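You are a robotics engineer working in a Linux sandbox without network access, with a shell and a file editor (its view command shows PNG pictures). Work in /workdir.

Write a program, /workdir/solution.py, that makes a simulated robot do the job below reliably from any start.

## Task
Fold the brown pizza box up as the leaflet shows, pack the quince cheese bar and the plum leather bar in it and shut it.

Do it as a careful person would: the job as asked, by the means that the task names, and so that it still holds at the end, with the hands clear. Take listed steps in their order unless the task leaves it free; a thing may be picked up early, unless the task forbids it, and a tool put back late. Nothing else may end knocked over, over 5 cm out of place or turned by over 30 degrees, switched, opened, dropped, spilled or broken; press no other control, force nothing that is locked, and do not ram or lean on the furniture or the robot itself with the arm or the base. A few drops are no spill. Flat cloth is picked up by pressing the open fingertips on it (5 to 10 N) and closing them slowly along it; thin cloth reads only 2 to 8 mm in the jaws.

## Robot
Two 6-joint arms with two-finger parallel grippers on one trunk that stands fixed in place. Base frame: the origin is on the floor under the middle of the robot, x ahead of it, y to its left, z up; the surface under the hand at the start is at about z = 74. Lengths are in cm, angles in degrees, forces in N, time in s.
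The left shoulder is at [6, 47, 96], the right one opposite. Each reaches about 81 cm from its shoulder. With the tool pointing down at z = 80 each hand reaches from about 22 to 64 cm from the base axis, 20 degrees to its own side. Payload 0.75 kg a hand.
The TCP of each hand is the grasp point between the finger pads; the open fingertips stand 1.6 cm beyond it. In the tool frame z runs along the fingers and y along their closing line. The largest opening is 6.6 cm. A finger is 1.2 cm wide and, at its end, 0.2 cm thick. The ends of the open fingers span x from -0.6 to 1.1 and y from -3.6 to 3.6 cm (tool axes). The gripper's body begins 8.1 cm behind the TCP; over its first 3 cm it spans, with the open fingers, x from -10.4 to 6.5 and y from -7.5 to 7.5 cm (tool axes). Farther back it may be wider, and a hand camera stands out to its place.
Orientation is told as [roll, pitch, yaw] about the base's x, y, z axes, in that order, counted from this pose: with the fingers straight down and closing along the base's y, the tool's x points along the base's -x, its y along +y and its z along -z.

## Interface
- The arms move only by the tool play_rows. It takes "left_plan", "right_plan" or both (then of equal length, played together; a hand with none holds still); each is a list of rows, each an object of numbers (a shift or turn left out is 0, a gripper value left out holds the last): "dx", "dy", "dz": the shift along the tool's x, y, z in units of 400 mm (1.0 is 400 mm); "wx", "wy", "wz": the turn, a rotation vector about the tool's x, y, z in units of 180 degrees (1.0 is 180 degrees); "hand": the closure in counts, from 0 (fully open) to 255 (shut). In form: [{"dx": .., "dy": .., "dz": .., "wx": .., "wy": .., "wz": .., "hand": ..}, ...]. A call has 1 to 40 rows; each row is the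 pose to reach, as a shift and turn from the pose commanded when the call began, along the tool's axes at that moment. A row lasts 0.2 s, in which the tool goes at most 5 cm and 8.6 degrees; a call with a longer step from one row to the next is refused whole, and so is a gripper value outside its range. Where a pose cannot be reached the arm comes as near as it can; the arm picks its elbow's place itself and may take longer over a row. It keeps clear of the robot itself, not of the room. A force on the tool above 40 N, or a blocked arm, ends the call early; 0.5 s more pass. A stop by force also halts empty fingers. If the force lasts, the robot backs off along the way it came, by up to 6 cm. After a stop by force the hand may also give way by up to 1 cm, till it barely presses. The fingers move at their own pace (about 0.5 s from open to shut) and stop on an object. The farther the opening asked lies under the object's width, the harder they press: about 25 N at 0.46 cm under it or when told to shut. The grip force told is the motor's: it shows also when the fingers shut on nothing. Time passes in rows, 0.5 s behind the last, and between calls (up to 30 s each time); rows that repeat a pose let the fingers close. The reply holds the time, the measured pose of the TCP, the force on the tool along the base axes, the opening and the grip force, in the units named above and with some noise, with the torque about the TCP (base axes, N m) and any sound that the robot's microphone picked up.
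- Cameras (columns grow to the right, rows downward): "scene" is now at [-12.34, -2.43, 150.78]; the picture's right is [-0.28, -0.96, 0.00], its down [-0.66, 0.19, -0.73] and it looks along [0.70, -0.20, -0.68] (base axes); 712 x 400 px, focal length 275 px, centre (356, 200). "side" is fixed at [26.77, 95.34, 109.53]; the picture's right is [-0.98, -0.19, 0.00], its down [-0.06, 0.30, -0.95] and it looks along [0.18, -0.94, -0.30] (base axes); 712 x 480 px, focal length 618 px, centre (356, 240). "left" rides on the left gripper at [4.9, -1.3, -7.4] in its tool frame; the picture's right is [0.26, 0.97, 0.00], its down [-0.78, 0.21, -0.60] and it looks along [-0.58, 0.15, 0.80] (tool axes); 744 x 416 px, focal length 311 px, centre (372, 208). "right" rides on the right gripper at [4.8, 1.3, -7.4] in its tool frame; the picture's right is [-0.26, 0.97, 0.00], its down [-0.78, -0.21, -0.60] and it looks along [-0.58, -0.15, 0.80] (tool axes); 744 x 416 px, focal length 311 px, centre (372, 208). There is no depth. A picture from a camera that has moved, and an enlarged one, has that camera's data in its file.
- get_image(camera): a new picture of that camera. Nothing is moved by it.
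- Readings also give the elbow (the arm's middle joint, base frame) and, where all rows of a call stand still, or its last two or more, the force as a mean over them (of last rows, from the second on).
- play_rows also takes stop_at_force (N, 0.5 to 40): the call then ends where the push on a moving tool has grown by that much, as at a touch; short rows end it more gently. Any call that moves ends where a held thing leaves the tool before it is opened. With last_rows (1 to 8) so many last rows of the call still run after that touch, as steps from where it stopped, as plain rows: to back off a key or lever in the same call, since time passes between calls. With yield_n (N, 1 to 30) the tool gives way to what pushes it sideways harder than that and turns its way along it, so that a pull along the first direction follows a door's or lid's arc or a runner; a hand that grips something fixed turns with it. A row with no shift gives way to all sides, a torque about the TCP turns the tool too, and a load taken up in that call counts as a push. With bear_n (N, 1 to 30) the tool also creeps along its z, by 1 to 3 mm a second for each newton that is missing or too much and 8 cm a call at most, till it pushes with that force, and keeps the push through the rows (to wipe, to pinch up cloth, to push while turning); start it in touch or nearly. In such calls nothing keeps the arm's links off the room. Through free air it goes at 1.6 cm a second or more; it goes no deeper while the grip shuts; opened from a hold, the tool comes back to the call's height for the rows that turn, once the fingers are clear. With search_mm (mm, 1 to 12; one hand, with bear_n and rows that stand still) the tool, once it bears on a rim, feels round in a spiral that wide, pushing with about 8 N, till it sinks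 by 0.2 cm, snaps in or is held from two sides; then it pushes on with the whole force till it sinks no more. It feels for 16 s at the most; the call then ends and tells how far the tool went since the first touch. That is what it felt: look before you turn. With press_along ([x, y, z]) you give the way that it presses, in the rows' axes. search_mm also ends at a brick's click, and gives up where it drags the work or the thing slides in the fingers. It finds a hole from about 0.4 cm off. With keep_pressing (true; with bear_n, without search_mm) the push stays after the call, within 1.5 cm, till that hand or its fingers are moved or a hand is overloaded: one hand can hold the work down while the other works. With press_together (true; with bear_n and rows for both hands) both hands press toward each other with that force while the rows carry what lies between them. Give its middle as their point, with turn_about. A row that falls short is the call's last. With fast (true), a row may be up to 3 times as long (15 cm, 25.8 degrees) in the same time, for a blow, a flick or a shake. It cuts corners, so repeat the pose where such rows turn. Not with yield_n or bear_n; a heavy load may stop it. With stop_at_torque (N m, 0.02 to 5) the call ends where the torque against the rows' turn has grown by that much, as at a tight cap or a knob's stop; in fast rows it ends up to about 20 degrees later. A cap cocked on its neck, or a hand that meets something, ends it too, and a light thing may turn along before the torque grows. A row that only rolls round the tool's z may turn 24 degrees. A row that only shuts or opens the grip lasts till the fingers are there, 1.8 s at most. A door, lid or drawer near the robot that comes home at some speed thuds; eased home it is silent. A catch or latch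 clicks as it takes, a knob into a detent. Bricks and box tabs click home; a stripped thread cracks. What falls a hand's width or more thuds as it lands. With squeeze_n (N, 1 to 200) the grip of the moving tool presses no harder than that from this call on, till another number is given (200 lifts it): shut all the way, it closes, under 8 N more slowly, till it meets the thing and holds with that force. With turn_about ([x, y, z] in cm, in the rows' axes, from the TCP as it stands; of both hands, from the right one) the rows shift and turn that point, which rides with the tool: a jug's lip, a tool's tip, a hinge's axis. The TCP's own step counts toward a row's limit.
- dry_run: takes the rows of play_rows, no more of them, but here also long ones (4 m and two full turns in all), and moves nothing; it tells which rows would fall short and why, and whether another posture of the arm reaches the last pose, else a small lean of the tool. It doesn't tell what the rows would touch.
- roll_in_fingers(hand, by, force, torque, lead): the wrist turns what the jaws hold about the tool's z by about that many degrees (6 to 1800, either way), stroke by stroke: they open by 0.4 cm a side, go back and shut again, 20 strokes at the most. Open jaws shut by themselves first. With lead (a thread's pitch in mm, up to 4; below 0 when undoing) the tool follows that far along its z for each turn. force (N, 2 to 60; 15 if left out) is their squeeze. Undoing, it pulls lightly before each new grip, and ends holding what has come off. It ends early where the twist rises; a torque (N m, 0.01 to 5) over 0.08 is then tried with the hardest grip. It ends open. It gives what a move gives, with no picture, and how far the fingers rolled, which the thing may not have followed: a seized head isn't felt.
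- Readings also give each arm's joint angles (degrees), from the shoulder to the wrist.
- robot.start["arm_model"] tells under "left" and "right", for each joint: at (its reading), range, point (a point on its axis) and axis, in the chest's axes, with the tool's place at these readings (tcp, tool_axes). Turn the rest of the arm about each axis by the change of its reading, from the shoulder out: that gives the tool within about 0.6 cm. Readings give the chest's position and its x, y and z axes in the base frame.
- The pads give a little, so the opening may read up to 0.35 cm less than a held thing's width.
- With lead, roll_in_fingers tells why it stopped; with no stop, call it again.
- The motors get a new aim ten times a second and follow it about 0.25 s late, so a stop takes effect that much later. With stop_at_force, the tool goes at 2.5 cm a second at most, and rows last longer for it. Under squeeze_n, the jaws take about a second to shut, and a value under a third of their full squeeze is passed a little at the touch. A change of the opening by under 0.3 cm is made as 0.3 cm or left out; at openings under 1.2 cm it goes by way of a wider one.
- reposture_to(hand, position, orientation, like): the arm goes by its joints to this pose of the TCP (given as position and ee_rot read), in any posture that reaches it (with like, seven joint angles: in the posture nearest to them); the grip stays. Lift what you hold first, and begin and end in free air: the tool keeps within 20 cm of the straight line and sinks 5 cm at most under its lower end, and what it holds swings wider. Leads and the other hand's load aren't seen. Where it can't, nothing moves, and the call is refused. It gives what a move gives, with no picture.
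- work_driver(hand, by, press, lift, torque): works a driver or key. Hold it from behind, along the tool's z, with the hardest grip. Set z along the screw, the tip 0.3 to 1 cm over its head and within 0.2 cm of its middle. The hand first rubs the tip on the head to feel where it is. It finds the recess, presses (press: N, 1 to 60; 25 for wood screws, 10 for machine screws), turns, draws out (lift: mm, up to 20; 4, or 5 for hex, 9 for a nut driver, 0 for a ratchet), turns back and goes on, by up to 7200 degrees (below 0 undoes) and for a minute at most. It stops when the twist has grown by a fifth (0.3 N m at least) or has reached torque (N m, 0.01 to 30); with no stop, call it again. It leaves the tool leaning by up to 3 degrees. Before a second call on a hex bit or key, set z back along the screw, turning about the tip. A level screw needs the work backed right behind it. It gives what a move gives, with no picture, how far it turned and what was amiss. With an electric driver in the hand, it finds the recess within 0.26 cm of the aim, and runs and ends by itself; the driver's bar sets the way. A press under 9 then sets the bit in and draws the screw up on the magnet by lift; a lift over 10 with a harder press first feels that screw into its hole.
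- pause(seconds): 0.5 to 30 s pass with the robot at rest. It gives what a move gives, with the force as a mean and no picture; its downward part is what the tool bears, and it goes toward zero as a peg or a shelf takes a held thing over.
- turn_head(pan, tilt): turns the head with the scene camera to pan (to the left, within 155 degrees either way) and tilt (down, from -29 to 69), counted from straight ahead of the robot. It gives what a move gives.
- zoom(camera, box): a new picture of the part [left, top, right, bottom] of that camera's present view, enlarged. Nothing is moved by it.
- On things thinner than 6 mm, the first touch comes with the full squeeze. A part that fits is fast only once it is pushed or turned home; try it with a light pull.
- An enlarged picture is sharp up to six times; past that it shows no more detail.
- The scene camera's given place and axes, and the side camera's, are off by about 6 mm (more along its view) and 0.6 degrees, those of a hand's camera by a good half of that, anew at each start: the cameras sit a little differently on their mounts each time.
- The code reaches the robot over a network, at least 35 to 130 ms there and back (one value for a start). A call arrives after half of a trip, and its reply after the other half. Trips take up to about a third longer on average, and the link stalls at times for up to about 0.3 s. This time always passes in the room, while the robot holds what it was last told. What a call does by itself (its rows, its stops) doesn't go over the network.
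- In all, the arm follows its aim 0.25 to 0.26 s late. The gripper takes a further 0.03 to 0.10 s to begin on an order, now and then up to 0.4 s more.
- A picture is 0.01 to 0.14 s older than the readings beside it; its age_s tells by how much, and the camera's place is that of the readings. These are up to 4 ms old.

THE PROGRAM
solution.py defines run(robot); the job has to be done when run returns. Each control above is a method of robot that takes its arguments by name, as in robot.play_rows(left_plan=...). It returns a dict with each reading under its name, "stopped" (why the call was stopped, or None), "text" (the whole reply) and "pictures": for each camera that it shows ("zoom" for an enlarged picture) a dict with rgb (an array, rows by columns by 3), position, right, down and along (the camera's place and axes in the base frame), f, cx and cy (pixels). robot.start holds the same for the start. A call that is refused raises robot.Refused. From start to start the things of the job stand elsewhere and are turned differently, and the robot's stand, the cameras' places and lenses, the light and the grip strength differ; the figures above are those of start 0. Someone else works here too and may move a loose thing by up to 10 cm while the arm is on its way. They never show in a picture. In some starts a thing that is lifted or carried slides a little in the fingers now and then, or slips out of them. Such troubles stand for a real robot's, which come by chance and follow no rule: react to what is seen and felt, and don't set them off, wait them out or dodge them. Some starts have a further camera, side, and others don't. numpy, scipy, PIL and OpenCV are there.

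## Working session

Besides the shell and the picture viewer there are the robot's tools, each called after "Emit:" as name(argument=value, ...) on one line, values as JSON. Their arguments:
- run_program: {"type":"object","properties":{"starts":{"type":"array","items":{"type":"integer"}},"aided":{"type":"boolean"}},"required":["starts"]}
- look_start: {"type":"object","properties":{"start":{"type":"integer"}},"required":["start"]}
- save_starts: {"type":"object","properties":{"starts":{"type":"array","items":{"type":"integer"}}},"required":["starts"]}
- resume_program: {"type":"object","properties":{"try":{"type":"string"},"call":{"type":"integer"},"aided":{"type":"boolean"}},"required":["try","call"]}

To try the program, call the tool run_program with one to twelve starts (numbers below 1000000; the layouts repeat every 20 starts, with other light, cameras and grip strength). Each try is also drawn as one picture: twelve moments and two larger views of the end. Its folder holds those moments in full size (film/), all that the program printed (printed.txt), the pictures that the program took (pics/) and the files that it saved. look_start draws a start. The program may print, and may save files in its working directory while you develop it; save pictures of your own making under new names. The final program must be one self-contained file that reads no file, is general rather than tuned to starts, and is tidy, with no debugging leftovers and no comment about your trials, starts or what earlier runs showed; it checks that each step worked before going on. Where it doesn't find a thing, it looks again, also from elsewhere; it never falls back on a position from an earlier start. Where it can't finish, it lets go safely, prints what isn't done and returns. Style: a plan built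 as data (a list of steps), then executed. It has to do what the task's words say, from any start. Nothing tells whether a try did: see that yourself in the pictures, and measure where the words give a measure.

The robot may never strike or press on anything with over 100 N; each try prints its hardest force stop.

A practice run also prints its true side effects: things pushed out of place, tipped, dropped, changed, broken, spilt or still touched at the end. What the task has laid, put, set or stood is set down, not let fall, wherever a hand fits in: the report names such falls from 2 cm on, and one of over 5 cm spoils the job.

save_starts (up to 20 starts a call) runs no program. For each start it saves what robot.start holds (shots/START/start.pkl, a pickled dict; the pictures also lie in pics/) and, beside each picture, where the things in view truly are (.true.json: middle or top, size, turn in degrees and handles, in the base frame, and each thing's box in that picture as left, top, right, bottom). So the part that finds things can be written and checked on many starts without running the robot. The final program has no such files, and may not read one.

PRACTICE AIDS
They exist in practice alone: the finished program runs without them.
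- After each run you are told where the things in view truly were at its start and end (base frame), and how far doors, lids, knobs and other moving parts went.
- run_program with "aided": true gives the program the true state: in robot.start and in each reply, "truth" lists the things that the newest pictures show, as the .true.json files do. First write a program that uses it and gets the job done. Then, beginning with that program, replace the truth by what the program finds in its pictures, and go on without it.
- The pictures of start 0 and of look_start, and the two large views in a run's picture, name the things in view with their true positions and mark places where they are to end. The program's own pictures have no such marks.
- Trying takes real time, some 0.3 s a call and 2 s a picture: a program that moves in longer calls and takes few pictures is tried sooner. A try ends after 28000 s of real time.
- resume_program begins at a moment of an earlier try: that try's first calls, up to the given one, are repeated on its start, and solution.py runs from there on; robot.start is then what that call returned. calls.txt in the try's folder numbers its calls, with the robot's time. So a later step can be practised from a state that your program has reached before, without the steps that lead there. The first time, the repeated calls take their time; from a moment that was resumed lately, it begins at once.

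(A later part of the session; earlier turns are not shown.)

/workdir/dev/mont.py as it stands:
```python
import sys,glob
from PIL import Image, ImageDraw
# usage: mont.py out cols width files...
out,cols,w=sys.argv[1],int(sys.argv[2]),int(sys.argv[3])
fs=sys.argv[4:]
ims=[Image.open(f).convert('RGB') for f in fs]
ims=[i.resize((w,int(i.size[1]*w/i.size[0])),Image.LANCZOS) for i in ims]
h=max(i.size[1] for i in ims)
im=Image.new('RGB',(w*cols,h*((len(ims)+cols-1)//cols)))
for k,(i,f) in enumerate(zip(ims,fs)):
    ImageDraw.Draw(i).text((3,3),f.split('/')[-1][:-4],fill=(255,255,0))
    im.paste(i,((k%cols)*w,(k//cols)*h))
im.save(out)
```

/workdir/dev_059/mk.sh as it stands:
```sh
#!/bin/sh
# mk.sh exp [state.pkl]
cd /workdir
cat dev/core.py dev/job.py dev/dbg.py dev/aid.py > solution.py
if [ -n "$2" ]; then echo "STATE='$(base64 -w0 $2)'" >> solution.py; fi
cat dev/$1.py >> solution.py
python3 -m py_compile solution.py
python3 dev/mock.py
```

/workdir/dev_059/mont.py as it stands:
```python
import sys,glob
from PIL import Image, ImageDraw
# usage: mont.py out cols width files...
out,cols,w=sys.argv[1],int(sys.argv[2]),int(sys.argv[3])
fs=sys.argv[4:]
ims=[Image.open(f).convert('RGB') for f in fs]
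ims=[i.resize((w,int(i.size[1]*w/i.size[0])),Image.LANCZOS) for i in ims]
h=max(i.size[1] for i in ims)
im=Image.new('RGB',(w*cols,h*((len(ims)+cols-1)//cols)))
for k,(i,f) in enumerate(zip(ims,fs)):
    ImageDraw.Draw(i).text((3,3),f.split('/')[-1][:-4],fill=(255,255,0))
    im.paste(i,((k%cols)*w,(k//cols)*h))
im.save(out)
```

```bash
cd /workdir && cat dev/o.sh dev/dbg.py dev/mk.sh; ls runs/074_start1 | head -30; wc -l runs/074_start*/printed.txt
```

```text
#!/bin/sh
# o.sh try from to : compact log
awk -v a=$2 -v b=$3 'match($0,/\[[0-9]+\]/){n=substr($0,RSTART+1,RLENGTH-2)+0} n>=a&&n<=b' /workdir/runs/$1/out.txt | grep -v '^    [lr] ' | sed -e 's/stopped in row/row/' -e 's/  */ /g' -e "${4:-}" | cut -c1-${W:-150}


import pickle, base64, sys
np.set_printoptions(precision=2, suppress=True, linewidth=200)
F0=lambda a:','.join(f'{x:.0f}' for x in a)
F1=lambda a:','.join(f'{x:.1f}' for x in a)
F2=lambda a:','.join(f'{x:.2f}' for x in a)
import builtins
def print(*a,**k):
    if MOCK: return builtins.print(*a,**k)
    with open('out.txt','a') as f: builtins.print(*a,file=f,**k)
    if str(a[0]).startswith(('Could','Not done','ALL','The box','STOP')): builtins.print(f'[{NCALL[0]}]',' '.join(map(str,a))[:130])
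TRUTH={}; NCALL=[0]; MOCK=False; LOG=[]; FRESH=set()
def _nm(n): return n.replace('brown pizza box ','').replace('left ','near ').replace('right ','far ')
def _truth(r):
    if 'truth' in r: TRUTH.update({_nm(t['name']):t for t in r['truth']}); FRESH.clear(); FRESH.update(_nm(t['name']) for t in r['truth'])
_call=Hands.call
def call(s,control,**k):
    r=_call(s,control,**k); NCALL[0]+=1; _truth(r)
    extra=[l for l in r['text'].split('\n') if l.strip() and not l.startswith(('stop','time_s','left_','right_','chest','head','left joints','right joints'))]
    if control in('play_rows','pause','reposture_to') and (extra or r['stopped']): print(f'  [{NCALL[0]}] TEXT',str(r['stopped'])[:50 if 'left the' in str(r['stopped']) else 100],*[e[:200] for e in extra])
    if control=='play_rows' and r['stopped'] and 'left the' not in r['stopped']: show(s,'at stop',*[n for n in PARK if n+'_plan' in k])
    return r
Hands.call=call
AB=lambda n:''.join(w[0] for w in n.split()).upper().replace('FS','FaS')
def angles():
    b=TRUTH.get('brown pizza box')
    return '| '+' '.join(f"{AB(n)}={t['now']:.0f}" for n,t in sorted(TRUTH.items()) if abs(t.get('now',0))>2.5)+(f" @{F1(b['centre'][:2])} {b['yaw']:.0f} t{b['tilt']}" if b else '')
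def show(h,tag,*names):
    s=f'  [{NCALL[0]}] {tag}'
    for n in names: s+=f" {n[0]}:e {F1(h.tip(n)[0]-h.goal(n)[0])} F {F0(h.reply[n+'_ft_force'])} o{h.reply[n+'_opening']}"
    print(s,angles())
def true_pose():
    M={'brown pizza box':(0,0),'back wall':(0,11.57),'front wall':(0,-11.57),'inner wall':(0,-18.02),'near back ear':(-11.05,11.26),'near front ear':(-11.05,-11.26),'far back ear':(11.05,11.26),'far front ear':(11.05,-11.26),'near side':(-11.06,0),'far side':(11.06,0),'lid':(0,22.63),'wall top':(0,-14.81),'near lid wing':(-9.95,22.98),'far lid wing':(9.95,22.98)}
    T=TRUTH; n=[k for k in M if k in FRESH and T[k]['centre'][2]<74.25]; b=T['brown pizza box']
    if len(n)<3:
        if 'lid' in FRESH and T['lid']['centre'][2]<80: d=np.subtract(T['lid']['centre'],b['centre']); return vec(*b['centre'][:2],np.degrees(np.arctan2(-d[0],d[1])))
        return vec(*b['centre'][:2],b['yaw'])
    a=np.array([complex(*M[k]) for k in n]); b=np.array([complex(*T[k]['centre'][:2]) for k in n])
    r=((b-b.mean())*(a-a.mean()).conj()).sum(); r/=abs(r); c=b.mean()-r*a.mean()
    return vec(c.real,c.imag,np.degrees(np.angle(r)))
def to_mine(job,p):
    a,b=job.gauge
    return vec(*(b[:2]+rot(Z,b[2]-a[2])[:2,:2]@(vec(*p[:2])-a[:2])),p[2]+b[2]-a[2])
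def strip(o):
    if isinstance(o,dict) and not isinstance(o,Counter): return {k:(np.zeros(v.shape[:2]+(0,)) if k=='rgb' else strip(v)) for k,v in o.items()}
    if isinstance(o,(list,tuple)): return type(o)(strip(v) for v in o)
    return o
def log(kind,job,**more):
    LOG.append(strip(dict(kind=kind,n=NCALL[0],pose=job.pose,angles=dict(job.angles),unsure=set(job.unsure),truth=(to_mine(job,true_pose()),{p:TRUTH[p]['now'] for p in PANELS if p in TRUTH and 'now' in TRUTH[p]},set(FRESH)) if TRUTH and hasattr(job,'gauge') else None,**more)))
    if not MOCK: pickle.dump(LOG,open('log.pkl','wb'))
def mark(job,step):
    print(f'== [{NCALL[0]}] {step.what} t={job.hands.reply["time_s"]:.0f}',angles())
    st=dict(arms={n:strip(vars(a)) for n,a in job.hands.arms.items()},job=strip({k:v for k,v in vars(job).items() if k!='hands'}),n=NCALL[0],step=K[0])
    for k in('table','room'):
        if st['job'][k] is not None: st['job'][k]=st['job'][k].astype(np.float16 if k=='room' else bool)
    import zlib
    if not MOCK: open(f'state_{NCALL[0]}.pkl','wb').write(zlib.compress(pickle.dumps(st)))
    if step.what.startswith(STOP): print('STOP'); raise SystemExit
def note(job,name):
    if NOTES and not MOCK: log('hand',job,view=job.hands.picture(name),name=name)
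def note_look(job,view): log('look',job,view=view)
def note_seen(job,ang,misfit):
    s=' '.join(f"{AB(p)}={ang[p]:.0f}"+(f"({TRUTH[p]['now']:.0f})" if p in TRUTH and abs(TRUTH[p].get('now',0)-ang[p])>2.5 else '') for p in PANELS if p in job.unsure or (abs(TRUTH.get(p,{}).get('now',ang[p])-ang[p])>2.5))
    print(f'  [{NCALL[0]}] look',F1(job.pose),'err',F1(job.pose-to_mine(job,true_pose())) if TRUTH else '',f'mis {misfit:.3f}',s)
def note_confirm(job,view,here,stayed,there,moved):
    log('confirm',job,view=view)
    if apart(here,job.pose)>.4 or apart(there,job.pose)>.6 or stayed<60: print(f'  [{NCALL[0]}] confirm',F1(here-job.pose),stayed,F1(there-job.pose),moved)
def note_sight(job,name,x,count,spread): print('   ',name[0],count,F1(x[:6]),F2(np.sqrt(np.diag(spread))))
def note_fit(job,sights,mounts,misses):
    if TRUTH: job.gauge=(true_pose(),job.pose)
    print('  cal',len(sights),'pose',job.pose,true_pose() if TRUTH else '','rms',np.sqrt((misses**2).mean(0)),*[F1(a.offset) for a in job.hands.arms.values()]); log('cal',job,sights=sights,mounts=mounts)
def note_bar(job,name,place,score):
    t=TRUTH.get(name); print('  bar',name[0],F1(place),f'{score:.2f}','true',F1(to_mine(job,(*t['centre'][:2],(t['yaw'])%180-90))) if t and hasattr(job,'gauge') else '')
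K=[-1]
_co=carry_out
def carry_out(job,step): K[0]+=1; return _co(job,step)
STOP=('-',); NOTES=False
_run=run
def run(robot):
    global Job,PLAN
    _truth(robot.start)
    try:
        if 'STATES' not in globals(): return _run(robot)
        STATE=STATES[min(STATES,key=lambda t:abs(t-robot.start['time_s']))]
        import zlib
        st=pickle.loads(zlib.decompress(base64.b64decode(STATE))); robot.start.setdefault('pictures',{}).update({n:st['arms'][n]['mount'] for n in PARK}); job=Job(robot); vars(job).update(st['job']); NCALL[0]=st['n']
        if job.room is not None: job.room=job.room.astype(np.float32)
        for n,a in job.hands.arms.items(): vars(a).update(st['arms'][n])
        K[0]=st['step']-1
        for step in PLAN[st['step']:]:
            if not carry_out(job,step): print('Not done',step.what); return
        print('ALL DONE',angles())
    except SystemExit: pass
#!/bin/sh
# mk.sh extra ["try:call try:call ..."] [python line]
cd /workdir
cat dev/core.py dev/see.py dev/job.py dev/dbg.py dev/$1.py > solution.py
if [ -n "$2" ]; then echo "STATES={}" >> solution.py
for s in $2; do d=runs/${s%:*}; n=${s#*:}; t=$(grep -m1 "^== \[$n\]" $d/out.txt | sed 's/.* t=\([0-9]*\).*/\1/')
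echo "STATES[$t]='$(base64 -w0 $d/state_$n.pkl)'" >> solution.py; done; fi
if [ -n "$3" ]; then echo "$3" >> solution.py; fi
python3 -m py_compile solution.py
calls.txt
film
film.png
log.pkl
out.txt
pics
printed.txt
solution.py
state_0.pkl
state_112.pkl
state_124.pkl
state_148.pkl
state_5.pkl
state_57.pkl
state_69.pkl
state_84.pkl
  10 runs/074_start1/printed.txt
   9 runs/074_start10/printed.txt
   5 runs/074_start15/printed.txt
   6 runs/074_start17/printed.txt
   2 runs/074_start2/printed.txt
   9 runs/074_start3/printed.txt
   4 runs/074_start4/printed.txt
   9 runs/074_start5/printed.txt
  54 total
```

```bash
cd /workdir && for s in 3 5 10 15 17 2 4 1; do echo "--- $s"; grep -h -E 'crushed|at stop|Could' runs/074_start$s/out.txt | sed -e 's/  */ /g' | cut -c1-170 | head -14; done
```

```text
--- 3
 [193] crushed 14 a156 l:e -0.9,-0.5,-0.0 F 13,-9,24 o0.0 | FBE=-45 FFE=-44 FaS=154 @33.3,1.8 3 t0
 [193] crushed 0 a156 l:e -0.9,-0.5,-0.0 F 13,-9,24 o0.0 | FBE=-45 FFE=-44 FaS=154 @33.3,1.8 3 t0
 [193] crushed 0 a156 l:e -0.9,-0.5,-0.0 F 13,-9,24 o0.0 | FBE=-45 FFE=-44 FaS=154 @33.3,1.8 3 t0
 [292] crushed 10 a154 r:e 0.9,-1.0,-0.6 F -18,-7,29 o0.0 | FBE=-25 FFE=-24 FaS=87 NBE=-53 NFE=-53 NS=156 @39.5,-4.6 7 t0
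 [292] crushed 0 a154 r:e 0.9,-1.0,-0.6 F -18,-7,29 o0.0 | FBE=-25 FFE=-24 FaS=87 NBE=-53 NFE=-53 NS=156 @39.5,-4.6 7 t0
 [292] crushed 0 a154 r:e 0.9,-1.0,-0.6 F -18,-7,29 o0.0 | FBE=-25 FFE=-24 FaS=87 NBE=-53 NFE=-53 NS=156 @39.5,-4.6 7 t0
Could not fold the near side up at this go: the box does not look as it should
Could not fold the near side up at this go: the box does not look as it should
Could not fold the near side up at this go: the box does not look as it should
Could not fold the near side up at this go: the box does not look as it should
Could not fold the near side up at this go: the box does not look as it should
Could not fold the near side up at this go: the box does not look as it should
Could not fold the near side up at this go: the box does not look as it should
Could not fold the near side up at this go: the box does not look as it should
--- 5
 [225] crushed 14 a155 l:e -0.9,-0.4,-0.1 F 13,-3,26 o0.0 | FBE=-51 FFE=-51 FaS=156 @32.8,1.8 4 t0
 [225] crushed 0 a155 l:e -0.9,-0.4,-0.1 F 13,-3,26 o0.0 | FBE=-51 FFE=-51 FaS=156 @32.8,1.8 4 t0
 [225] crushed 0 a155 l:e -0.9,-0.4,-0.1 F 13,-3,26 o0.0 | FBE=-51 FFE=-51 FaS=156 @32.8,1.8 4 t0
 [275] at stop r:e 0.4,-0.0,-7.0 F 2,-0,2 o5.62 | FBE=-32 FFE=-30 FaS=90 NS=61 @39.7,-2.5 10 t0
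 [332] crushed 9 a154 r:e 0.9,-1.0,-0.7 F -13,-2,26 o0.0 | FBE=-31 FFE=-30 FaS=90 NBE=-54 NFE=-54 NS=156 @39.7,-5.5 5 t0
 [332] crushed 0 a154 r:e 0.9,-1.0,-0.7 F -13,-2,26 o0.0 | FBE=-31 FFE=-30 FaS=90 NBE=-54 NFE=-54 NS=156 @39.7,-5.5 5 t0
 [332] crushed 0 a154 r:e 0.9,-1.0,-0.7 F -13,-2,26 o0.0 | FBE=-31 FFE=-30 FaS=90 NBE=-54 NFE=-54 NS=156 @39.7,-5.5 5 t0
Could not fold the near side up at this go: the box does not look as it should
Could not fold the near side up at this go: the box does not look as it should
Could not fold the near side up at this go: the box does not look as it should
Could not fold the near side up at this go: the box does not look as it should
Could not fold the near side up at this go: the box does not look as it should
Could not fold the near side up at this go: the box does not look as it should
Could not fold the near side up at this go: the box does not look as it should
--- 10
 [205] crushed 14 a158 l:e -0.9,-0.3,-0.4 F 13,-6,25 o0.0 | FBE=-49 FFE=-48 FaS=155 @33.0,2.1 4 t0
 [205] crushed 0 a158 l:e -0.9,-0.3,-0.4 F 13,-6,25 o0.0 | FBE=-49 FFE=-48 FaS=155 @33.0,2.1 4 t0
 [205] crushed 0 a158 l:e -0.9,-0.3,-0.4 F 13,-6,25 o0.0 | FBE=-49 FFE=-48 FaS=155 @33.0,2.1 4 t0
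 [303] crushed 9 a152 r:e 0.8,-0.9,-0.6 F -8,2,26 o0.0 | FBE=-26 FFE=-26 FaS=88 NBE=-40 NFE=-40 NS=153 @40.3,-5.2 5 t0
 [303] crushed 0 a152 r:e 0.8,-0.9,-0.6 F -8,2,26 o0.0 | FBE=-26 FFE=-26 FaS=88 NBE=-40 NFE=-40 NS=153 @40.3,-5.2 5 t0
 [303] crushed 0 a152 r:e 0.8,-0.9,-0.6 F -8,2,26 o0.0 | FBE=-26 FFE=-26 FaS=88 NBE=-40 NFE=-40 NS=153 @40.3,-5.2 5 t0
Could not fold the near side up at this go: the box does not look as it should
Could not fold the near side up at this go: the box does not look as it should
Could not fold the near side up at this go: the box does not look as it should
Could not fold the near side up at this go: the box does not look as it should
Could not fold the near side up at this go: the box does not look as it should
Could not fold the near side up at this go: the box does not look as it should
Could not fold the near side up at this go: the box does not look as it should
Could not fold the near side up at this go: the box does not look as it should
--- 15
 [203] crushed 15 a156 l:e -1.0,-0.6,-0.1 F 13,-7,26 o0.0 | FBE=-46 FFE=-46 FaS=155 @32.1,2.7 0 t0
 [203] crushed 0 a156 l:e -1.0,-0.6,-0.1 F 13,-7,26 o0.0 | FBE=-46 FFE=-46 FaS=155 @32.1,2.7 0 t0
 [203] crushed 0 a156 l:e -1.0,-0.6,-0.1 F 13,-7,26 o0.0 | FBE=-46 FFE=-46 FaS=155 @32.1,2.7 0 t0
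 [299] crushed 9 a153 r:e 1.0,-1.0,-0.6 F -11,-2,26 o0.0 | FBE=-26 FFE=-26 FaS=88 NBE=-44 NFE=-44 NS=154 @39.5,-4.8 7 t0
 [299] crushed 0 a153 r:e 1.0,-1.0,-0.6 F -11,-2,26 o0.0 | FBE=-26 FFE=-26 FaS=88 NBE=-44 NFE=-44 NS=154 @39.5,-4.8 7 t0
 [299] crushed 0 a153 r:e 1.0,-1.0,-0.6 F -11,-2,26 o0.0 | FBE=-26 FFE=-26 FaS=88 NBE=-44 NFE=-44 NS=154 @39.5,-4.8 7 t0
Could not turn the back ears in at this go: the left hand does not reach [25.7 12.4 83. ]
Could not turn the back ears in at this go: the left hand does not reach [25.7 12.5 83. ]
Could not turn the back ears in at this go: the left hand does not reach [25.7 12.5 83. ]
Could not turn the back ears in at this go: the left hand does not reach [25.7 12.5 83. ]
--- 17
 [190] crushed 14 a155 l:e -0.7,-0.5,-0.2 F 13,-5,26 o0.0 | FBE=-45 FFE=-45 FaS=154 @32.3,1.9 3 t0
 [190] crushed 0 a155 l:e -0.7,-0.5,-0.2 F 13,-5,26 o0.0 | FBE=-45 FFE=-45 FaS=154 @32.3,1.9 3 t0
 [190] crushed 0 a155 l:e -0.7,-0.5,-0.2 F 13,-5,26 o0.0 | FBE=-45 FFE=-45 FaS=154 @32.3,1.9 3 t0
 [253] at stop r:e -0.3,-0.4,-0.3 F 0,-1,1 o3.67 | FBE=-25 FFE=-25 FaS=88 NS=100 @38.8,-4.4 5 t0
Could not fold the near side up at this go: stopped in row 34 (right hand): the force on the tool passed its limit at 40 N (the readings are from after the stop); the com
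 [295] crushed 9 a153 r:e 1.0,-1.1,-0.6 F -16,-6,28 o0.0 | FBE=-25 FFE=-18 FaS=87 NBE=-42 NFE=-42 NS=153 @39.0,-5.0 8 t0
 [295] crushed 0 a153 r:e 1.0,-1.1,-0.6 F -16,-6,28 o0.0 | FBE=-25 FFE=-18 FaS=87 NBE=-42 NFE=-42 NS=153 @39.0,-5.0 8 t0
 [295] crushed 0 a153 r:e 1.0,-1.1,-0.6 F -16,-6,28 o0.0 | FBE=-25 FFE=-18 FaS=87 NBE=-42 NFE=-42 NS=153 @39.0,-5.0 8 t0
Could not turn the back ears in at this go: the left hand does not reach [25.8 12.1 83. ]
Could not turn the back ears in at this go: the left hand does not reach [25.8 12.1 83. ]
Could not turn the back ears in at this go: the left hand does not reach [25.8 12.1 83. ]
Could not turn the back ears in at this go: the left hand does not reach [25.8 12.1 83. ]
--- 2
 [191] crushed 14 a155 l:e -0.7,-0.4,-0.1 F 11,-4,26 o0.0 | FBE=-43 FFE=-43 FaS=154 @32.5,2.5 0 t0
 [191] crushed 0 a155 l:e -0.7,-0.4,-0.1 F 11,-4,26 o0.0 | FBE=-43 FFE=-43 FaS=154 @32.5,2.5 0 t0
 [191] crushed 0 a155 l:e -0.7,-0.4,-0.1 F 11,-4,26 o0.0 | FBE=-43 FFE=-43 FaS=154 @32.5,2.5 0 t0
 [303] crushed 9 a152 r:e 1.0,-1.0,-0.5 F -7,2,28 o0.0 | FBE=-24 FFE=-23 FaS=87 NBE=-38 NFE=-38 NS=152 @39.9,-4.6 7 t0
 [303] crushed 0 a152 r:e 1.0,-1.0,-0.5 F -7,2,28 o0.0 | FBE=-24 FFE=-23 FaS=87 NBE=-38 NFE=-38 NS=152 @39.9,-4.6 7 t0
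 [303] crushed 0 a152 r:e 1.0,-1.0,-0.5 F -7,2,28 o0.0 | FBE=-24 FFE=-23 FaS=87 NBE=-38 NFE=-38 NS=152 @39.9,-4.6 7 t0
Could not pack the quince cheese bar at this go: the quince cheese bar is not between the fingers
--- 4
 [209] crushed 14 a155 l:e -1.0,-0.7,0.1 F 12,-4,27 o0.0 | FBE=-41 FFE=-40 FaS=153 @33.8,1.9 4 t0
 [209] crushed 0 a155 l:e -1.0,-0.7,0.1 F 12,-4,27 o0.0 | FBE=-41 FFE=-40 FaS=153 @33.8,1.9 4 t0
 [209] crushed 0 a155 l:e -1.0,-0.7,0.1 F 12,-4,27 o0.0 | FBE=-41 FFE=-40 FaS=153 @33.8,1.9 4 t0
 [318] crushed 9 a152 r:e 0.9,-1.1,-0.5 F -12,-2,28 o0.0 | FBE=-22 FFE=-22 FaS=86 NBE=-40 NFE=-40 NS=153 @40.3,-5.4 7 t0
 [318] crushed 0 a152 r:e 0.9,-1.1,-0.5 F -12,-2,28 o0.0 | FBE=-22 FFE=-22 FaS=86 NBE=-40 NFE=-40 NS=153 @40.3,-5.4 7 t0
 [318] crushed 0 a152 r:e 0.9,-1.1,-0.5 F -12,-2,28 o0.0 | FBE=-22 FFE=-22 FaS=86 NBE=-40 NFE=-40 NS=153 @40.3,-5.4 7 t0
 [467] at stop r:e 0.7,0.9,4.2 F 7,8,3 o3.4 | FBE=92 FFE=103 FaS=88 FW=91 IW=32 NBE=92 NFE=103 NS=88 WT=52 @36.9,1.1 1 t0
Could not roll the front wall over the ears and lock its tabs at this go: stopped in row 13 (right hand): the force on the tool passed its limit at 40 N (the readings are
Could not roll the front wall over the ears and lock its tabs at this go: the box has been moved
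Could not roll the front wall over the ears and lock its tabs at this go: the box has been moved
--- 1
Could not fold the far side up at this go: the box does not look as it should
Could not fold the far side up at this go: the box does not look as it should
Could not fold the far side up at this go: the box does not look as it should
Could not fold the far side up at this go: the box does not look as it should
Could not fold the far side up at this go: the box does not look as it should
Could not fold the far side up at this go: the box does not look as it should
Could not fold the far side up at this go: the box does not look as it should
Could not fold the far side up at this go: the box does not look as it should
Could not fold the far side up at this go: the box does not look as it should
```

```bash
cd /workdir && echo "--- 1"; W=170 sh dev/o.sh 074_start1 57 175 | head -40; echo "--- 4"; W=190 sh dev/o.sh 074_start4 440 480; echo "--- 2"; n=$(grep -n 'shut the lid' runs/074_start2/out.txt | head -1 | cut -d: -f1); tail -n +$n runs/074_start2/out.txt | sed -e 's/  */ /g' | cut -c1-230; head -5 runs/074_start2/calls.txt
```

```text
--- 1
== [57] move the bars out of the way t=60 | @28.3,23.7 15 t0
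 bar p 45.0,-9.0,60.0 0.69 true 44.4,-9.6,59.3
 [62] carry r:e 0.0,-0.1,-0.2 F -2,-2,6 o4.77 | @28.3,23.7 15 t0
 [63] carry r:e 0.0,0.0,-0.1 F 7,8,-9 o4.77 | @28.3,23.7 15 t0
 [64] carry r:e 0.1,-0.3,-0.4 F -16,-11,2 o4.77 | @28.3,23.7 15 t0
 [65] put r:e -0.0,-0.3,-0.0 F -1,-1,7 o4.77 | @28.3,23.7 15 t0
 [68] look 28.3,23.7,14.2 err 0.0,0.0,0.0 mis 0.001 
 bar q 32.6,-3.6,33.0 0.75 true 32.5,-3.8,34.3
 bar p 55.8,-12.4,-90.0 0.82 true 55.8,-12.3,-90.7
== [69] move the bars out of the way t=85 | @28.3,23.7 15 t0
 bar q 33.0,-3.6,33.0 0.77 true 32.5,-3.8,34.3
 [77] carry r:e -0.1,-0.0,-0.1 F 0,1,7 o4.58 | @28.3,23.7 15 t0
 [78] carry r:e -0.0,-0.0,-0.2 F -7,-7,2 o4.58 | @28.3,23.7 15 t0
 [79] carry r:e 0.0,-0.2,-0.2 F -15,-7,1 o4.58 | @28.3,23.7 15 t0
 [80] put r:e -0.1,-0.2,0.1 F -4,-2,7 o4.58 | @28.3,23.7 15 t0
 [83] look 28.2,23.7,14.2 err 0.0,0.0,0.0 mis 0.001 
 bar q 55.8,-26.4,-84.0 0.74 true 55.8,-26.3,-89.7
 bar p 55.8,-12.4,-90.0 0.82 true 55.8,-12.3,-90.7
== [84] fold the far side up t=110 | @28.3,23.7 15 t0
 [90] dragged l:e 0.6,0.7,0.0 F -7,12,15 o6.59 r:e 0.5,-0.5,-0.0 F 6,6,4 o6.59 | @33.2,4.8 5 t0
 [94] look 32.9,4.7,4.5 err 0.0,0.1,-0.0 mis 0.001 
 [105] bite l:e -0.1,0.1,-0.0 F 0,-1,13 o5.15 | @33.0,4.7 6 t0
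 [107] fold l:e -0.1,0.0,-0.0 F -5,4,7 o5.15 | FaS=26 @33.0,4.6 6 t0
 [112] look 32.8,4.6,5.3 err 0.0,0.1,0.0 mis 0.001 FaS=25
== [112] fold the far side up t=172 | FaS=25 @33.0,4.6 6 t0
 [120] bite l:e 0.1,-0.1,0.1 F 8,-9,6 o5.89 | FaS=25 @33.0,4.7 6 t0
 [121] fold l:e 0.2,0.3,0.1 F 8,-5,20 o4.86 | FaS=75 @32.7,4.8 8 t0
 [124] look 31.7,5.2,3.6 err 0.1,0.1,0.0 mis 0.001 FaS=47(35)
== [124] fold the far side up t=196 | FaS=35 @31.9,5.2 4 t0
 [131] dragged l:e 0.1,0.1,0.0 F -5,8,11 o6.56 r:e 0.5,-0.7,0.0 F 4,7,-2 o6.59 | FaS=35 @33.0,2.2 5 t0
 [135] look 32.7,2.2,4.5 err 0.0,0.1,-0.0 mis 0.001 FaS=45(35)
 [144] bite l:e 0.2,0.2,0.2 F 4,-6,4 o5.22 | FaS=42 @33.0,2.2 5 t0
 [145] fold l:e 0.3,0.6,-0.0 F 6,-3,19 o3.2 | FaS=104 @32.6,2.4 6 t0
 [148] look 31.5,2.4,1.1 err 0.1,0.1,-0.0 mis 0.001 FaS=56(54)
== [148] fold the far side up t=240 | FaS=54 @31.7,2.4 2 t0
 [157] bite l:e -0.1,-0.0,0.1 F 5,-6,7 o5.09 | FaS=54 @31.8,2.5 2 t0
 [158] fold l:e -0.0,0.1,-0.1 F 4,-6,19 o3.17 | FaS=111 @31.8,2.6 2 t0
 [161] look 30.7,3.2,1.0 err 0.0,0.8,-3.4 mis 0.033 L=0(-7) LF=0(5) FaS=47(57)
 [162] look 30.7,3.2,1.0 err 0.0,0.8,-3.4 mis 0.034 L=0(-7) LF=0(5) FaS=47(57)
 [163] look 30.7,3.2,1.0 err 0.0,0.8,-3.4 mis 0.032 L=0(-7) LF=0(5) FaS=47(57)
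--- 4
 [445] clamped r:e -0.1,0.0,-0.2 F -6,-7,4 o0.68 | FBE=92 FFE=172 FaS=90 IW=14 NBE=92 NFE=93 NS=88 @36.7,0.4 1 t0
 [450] look 35.9,0.4,0.8 err 0.0,0.0,-0.1 mis 0.000 IW=16(14) FFE=94 NFE=93
== [450] roll the front wall over the ears and lock its tabs t=814 | FBE=92 FFE=92 FaS=88 IW=14 NBE=92 NFE=93 NS=88 @36.7,0.4 1 t0
 [463] risen r:e 0.4,0.3,0.9 F -6,-5,15 o1.97 | FBE=92 FFE=92 FaS=88 FW=87 IW=38 NBE=92 NFE=93 NS=88 WT=48 @36.6,0.7 1 t0
 [467] TEXT row 13 (right hand): the force on the tool passed its limit at 40 N (the readings are fro
 [467] at stop r:e 0.7,0.9,4.2 F 7,8,3 o3.4 | FBE=92 FFE=103 FaS=88 FW=91 IW=32 NBE=92 NFE=103 NS=88 WT=52 @36.9,1.1 1 t0
Could not roll the front wall over the ears and lock its tabs at this go: row 13 (right hand): the force on the tool passed its limit at 40 N (the readings are from after the stop); the comm
 [472] look 36.1,4.9,1.2 err 0.0,0.1,-0.1 mis 0.003 FW=51 WT=21(27) IW=32(19)
 [473] look 36.1,5.0,1.2 err 0.0,0.1,-0.1 mis 0.003 FW=50 WT=24(27) IW=31(19)
== [473] roll the front wall over the ears and lock its tabs t=855 | FBE=92 FFE=92 FaS=88 FW=51 IW=19 NBE=92 NFE=93 NS=88 WT=27 @36.9,4.9 1 t0
 [478] confirm 0.0,1.6,0.1 127 0.0,1.5,0.1 187
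Could not roll the front wall over the ears and lock its tabs at this go: the box has been moved
--- 2
== [637] shut the lid t=1189 | BW=10 FBE=92 FFE=90 FLW=96 FaS=89 FW=90 IW=98 LF=70 NBE=91 NFE=90 NLW=98 NS=89 WT=81 @35.7,-12.3 6 t0
 [643] taken r:e -0.2,0.1,0.1 F -4,-5,2 o0.84 | BW=10 FBE=92 FFE=90 FLW=96 FaS=89 FW=90 IW=98 LF=70 NBE=91 NFE=90 NLW=98 NS=89 WT=82 @35.7,-12.0 6 t0
 [647] up l:e 0.1,0.1,0.1 F -8,12,0 o0.08 | BW=90 FBE=92 FFE=90 FLW=96 FaS=89 FW=90 IW=98 L=11 LF=70 NBE=91 NFE=90 NLW=98 NS=89 WT=82 @35.7,-12.0 6 t0
 [651] low l:e 0.1,-0.0,0.3 F -8,12,3 o0.08 r:e -0.1,0.0,-0.1 F -1,0,4 o0.0 | BW=90 FBE=92 FFE=90 FLW=96 FaS=89 FW=90 IW=98 L=62 LF=70 NBE=91 NFE=90 NLW=98 NS=89 WT=81 @35.7,-12.1 6 t0
 [652] look 35.4,-11.9,5.9 err -0.0,0.2,-0.3 mis 0.000 IW=106(98) BW=90 L=64 FFE=93(90) NS=95(89)
 [655] pushed l:e 0.0,0.2,-0.2 F -4,5,3 o0.08 r:e 0.3,-0.3,0.0 F -8,-6,4 o0.0 | BW=86 FBE=92 FFE=90 FLW=96 FaS=89 FW=90 IW=98 L=69 LF=90 NBE=91 NFE=90 NLW=98 NS=89 WT=81 @35.7,-12.1 6 t0
 [656] in l:e 0.3,-0.1,1.3 F -9,17,15 o0.08 r:e 0.8,-0.7,0.1 F 4,-4,6 o0.0 | BW=90 FBE=92 FFE=90 FLW=96 FaS=89 FW=90 IW=97 L=72 LF=97 NBE=91 NFE=90 NLW=98 NS=89 WT=82 @35.8,-12.0 6 t0
 [658] shut l:e 0.7,-0.8,3.5 F -8,14,21 o0.08 | BW=90 FBE=92 FFE=90 FLW=96 FaS=89 FW=90 IW=96 L=72 LF=96 NBE=91 NFE=90 NLW=98 NS=89 WT=83 @36.2,-13.2 6 t0
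 [661] look 35.9,-13.0,6.1 err 0.0,0.1,-0.2 mis 0.000 IW=106(96) BW=48(86) L=42 LF=73 FFE=93(90) FBE=88(92) NS=93(89)
Not done: shut the lid
1 1.4 s reposture_to
2 3.3 s reposture_to
3 4.3 s turn_head
4 4.4 s get_image
5 4.7 s get_image
```

```bash
cd /workdir && grep -n 'shut the lid' -A14 runs/070_start0/out.txt | sed -e 's/  */ /g' -e 's/FBE.*FW=90//' | cut -c1-200; ls runs/074_start2/film runs/074_start2/pics | tail -22
```

```text
182:== [563] shut the lid t=1102 | BW=10  IW=97 LF=70 NBE=91 NFE=90 NLW=92 NS=90 WT=82 @34.9,-13.6 4 t0
183- [569] taken r:e 0.2,0.3,0.1 F 0,1,6 o0.85 | BW=10  IW=98 LF=70 NBE=91 NFE=90 NLW=92 NS=90 WT=82 @34.9,-13.4 4 t0
184- [573] up l:e 0.1,0.1,0.0 F -8,11,-1 o0.0 | BW=90  IW=98 L=11 LF=70 NBE=91 NFE=90 NLW=92 NS=90 WT=82 @34.9,-13.4 4 t0
185- [577] low l:e 0.1,-0.0,0.2 F -8,13,3 o0.0 r:e 0.1,-0.1,0.1 F 1,1,2 o0.0 | BW=90  IW=97 L=62 LF=70 NBE=91 NFE=90 NLW=92 NS=90 WT=82 @34.9,-13.4 4 t0
186- [578] look 35.2,-13.0,5.0 err 0.0,0.1,0.1 mis 0.000 WT=90(82) IW=101(97) BW=90 L=64
187- [581] pushed l:e 0.0,0.2,-0.3 F 1,-0,5 o0.0 r:e 0.3,-0.3,0.0 F -7,-5,5 o0.0 | BW=88  IW=97 L=66 LF=94 NBE=91 NFE=90 NLW=92 NS=90 WT=82 @34.9,-13.4 4 t0
188- [582] in l:e 0.1,0.1,-0.1 F -8,14,4 o0.0 r:e 0.5,-0.3,0.2 F 2,-2,8 o0.0 | BW=87  IW=97 L=81 LF=94 NBE=91 NFE=90 NLW=92 NS=90 WT=82 @34.9,-13.4 4 t0
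189- [584] shut l:e 0.1,-0.1,0.3 F -2,5,6 o0.0 | BW=88  IW=97 L=90 LF=90 NBE=91 NFE=90 NLW=92 NS=90 WT=82 @34.9,-13.4 4 t0
190- [587] look 35.2,-13.0,5.1 err 0.0,0.2,0.2 mis 0.000 WT=90(82) IW=101(97) BW=88 L=90 LF=58(89) FFE=97(90) NS=93(90) NFE=97(90)
191-The box is folded, packed and shut.
664_zoom.json
664_zoom.png
668_right.json
668_right.png
675_zoom.json
675_zoom.png
676_scene.json
676_scene.png
677_scene.json
677_scene.png
683_right.json
683_right.png
690_zoom.json
690_zoom.png
691_scene.json
691_scene.png
696_zoom.json
696_zoom.png
706_zoom.json
706_zoom.png
715_zoom.json
715_zoom.png
```

View /workdir/runs/074_start2/film.png

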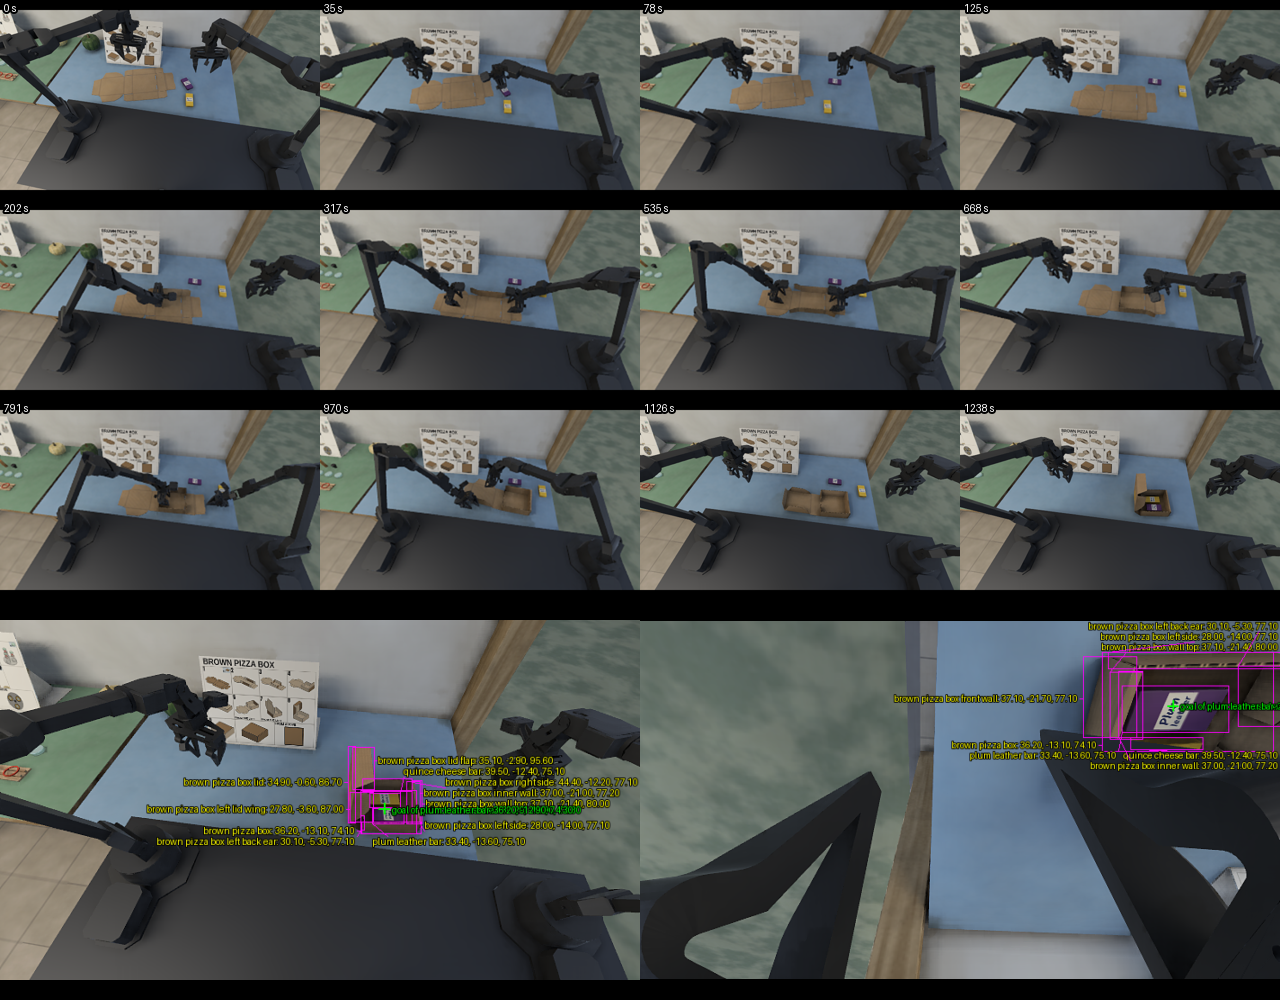

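```bash
cd /workdir && ls runs/074_start1/pics | tail -12 | head -4; ls runs/074_start1/film; sed -n 158,172p runs/074_start1/calls.txt; python3 dev/mont.py /tmp/m.png 2 640 $(ls runs/074_start1/film/* | tail -2) runs/074_start1/pics/$(ls runs/074_start1/pics | grep 'zoom.png' | tail -1)
```

```text
237_zoom.json
237_zoom.png
239_zoom.json
239_zoom.png
00_0s.png
01_11s.png
02_41s.png
03_64s.png
04_82s.png
05_104s.png
06_135s.png
07_176s.png
08_225s.png
09_295s.png
10_393s.png
11_465s.png
158 259.3 s play_rows
159 262.3 s play_rows
160 265.9 s play_rows
161 265.9 s zoom
162 266.6 s zoom
163 267.2 s zoom
164 267.9 s zoom
165 272.4 s zoom
166 276.9 s zoom
167 281.4 s zoom
168 286.0 s zoom
169 290.5 s zoom
170 295.0 s zoom
171 299.6 s zoom
172 304.2 s zoom
```

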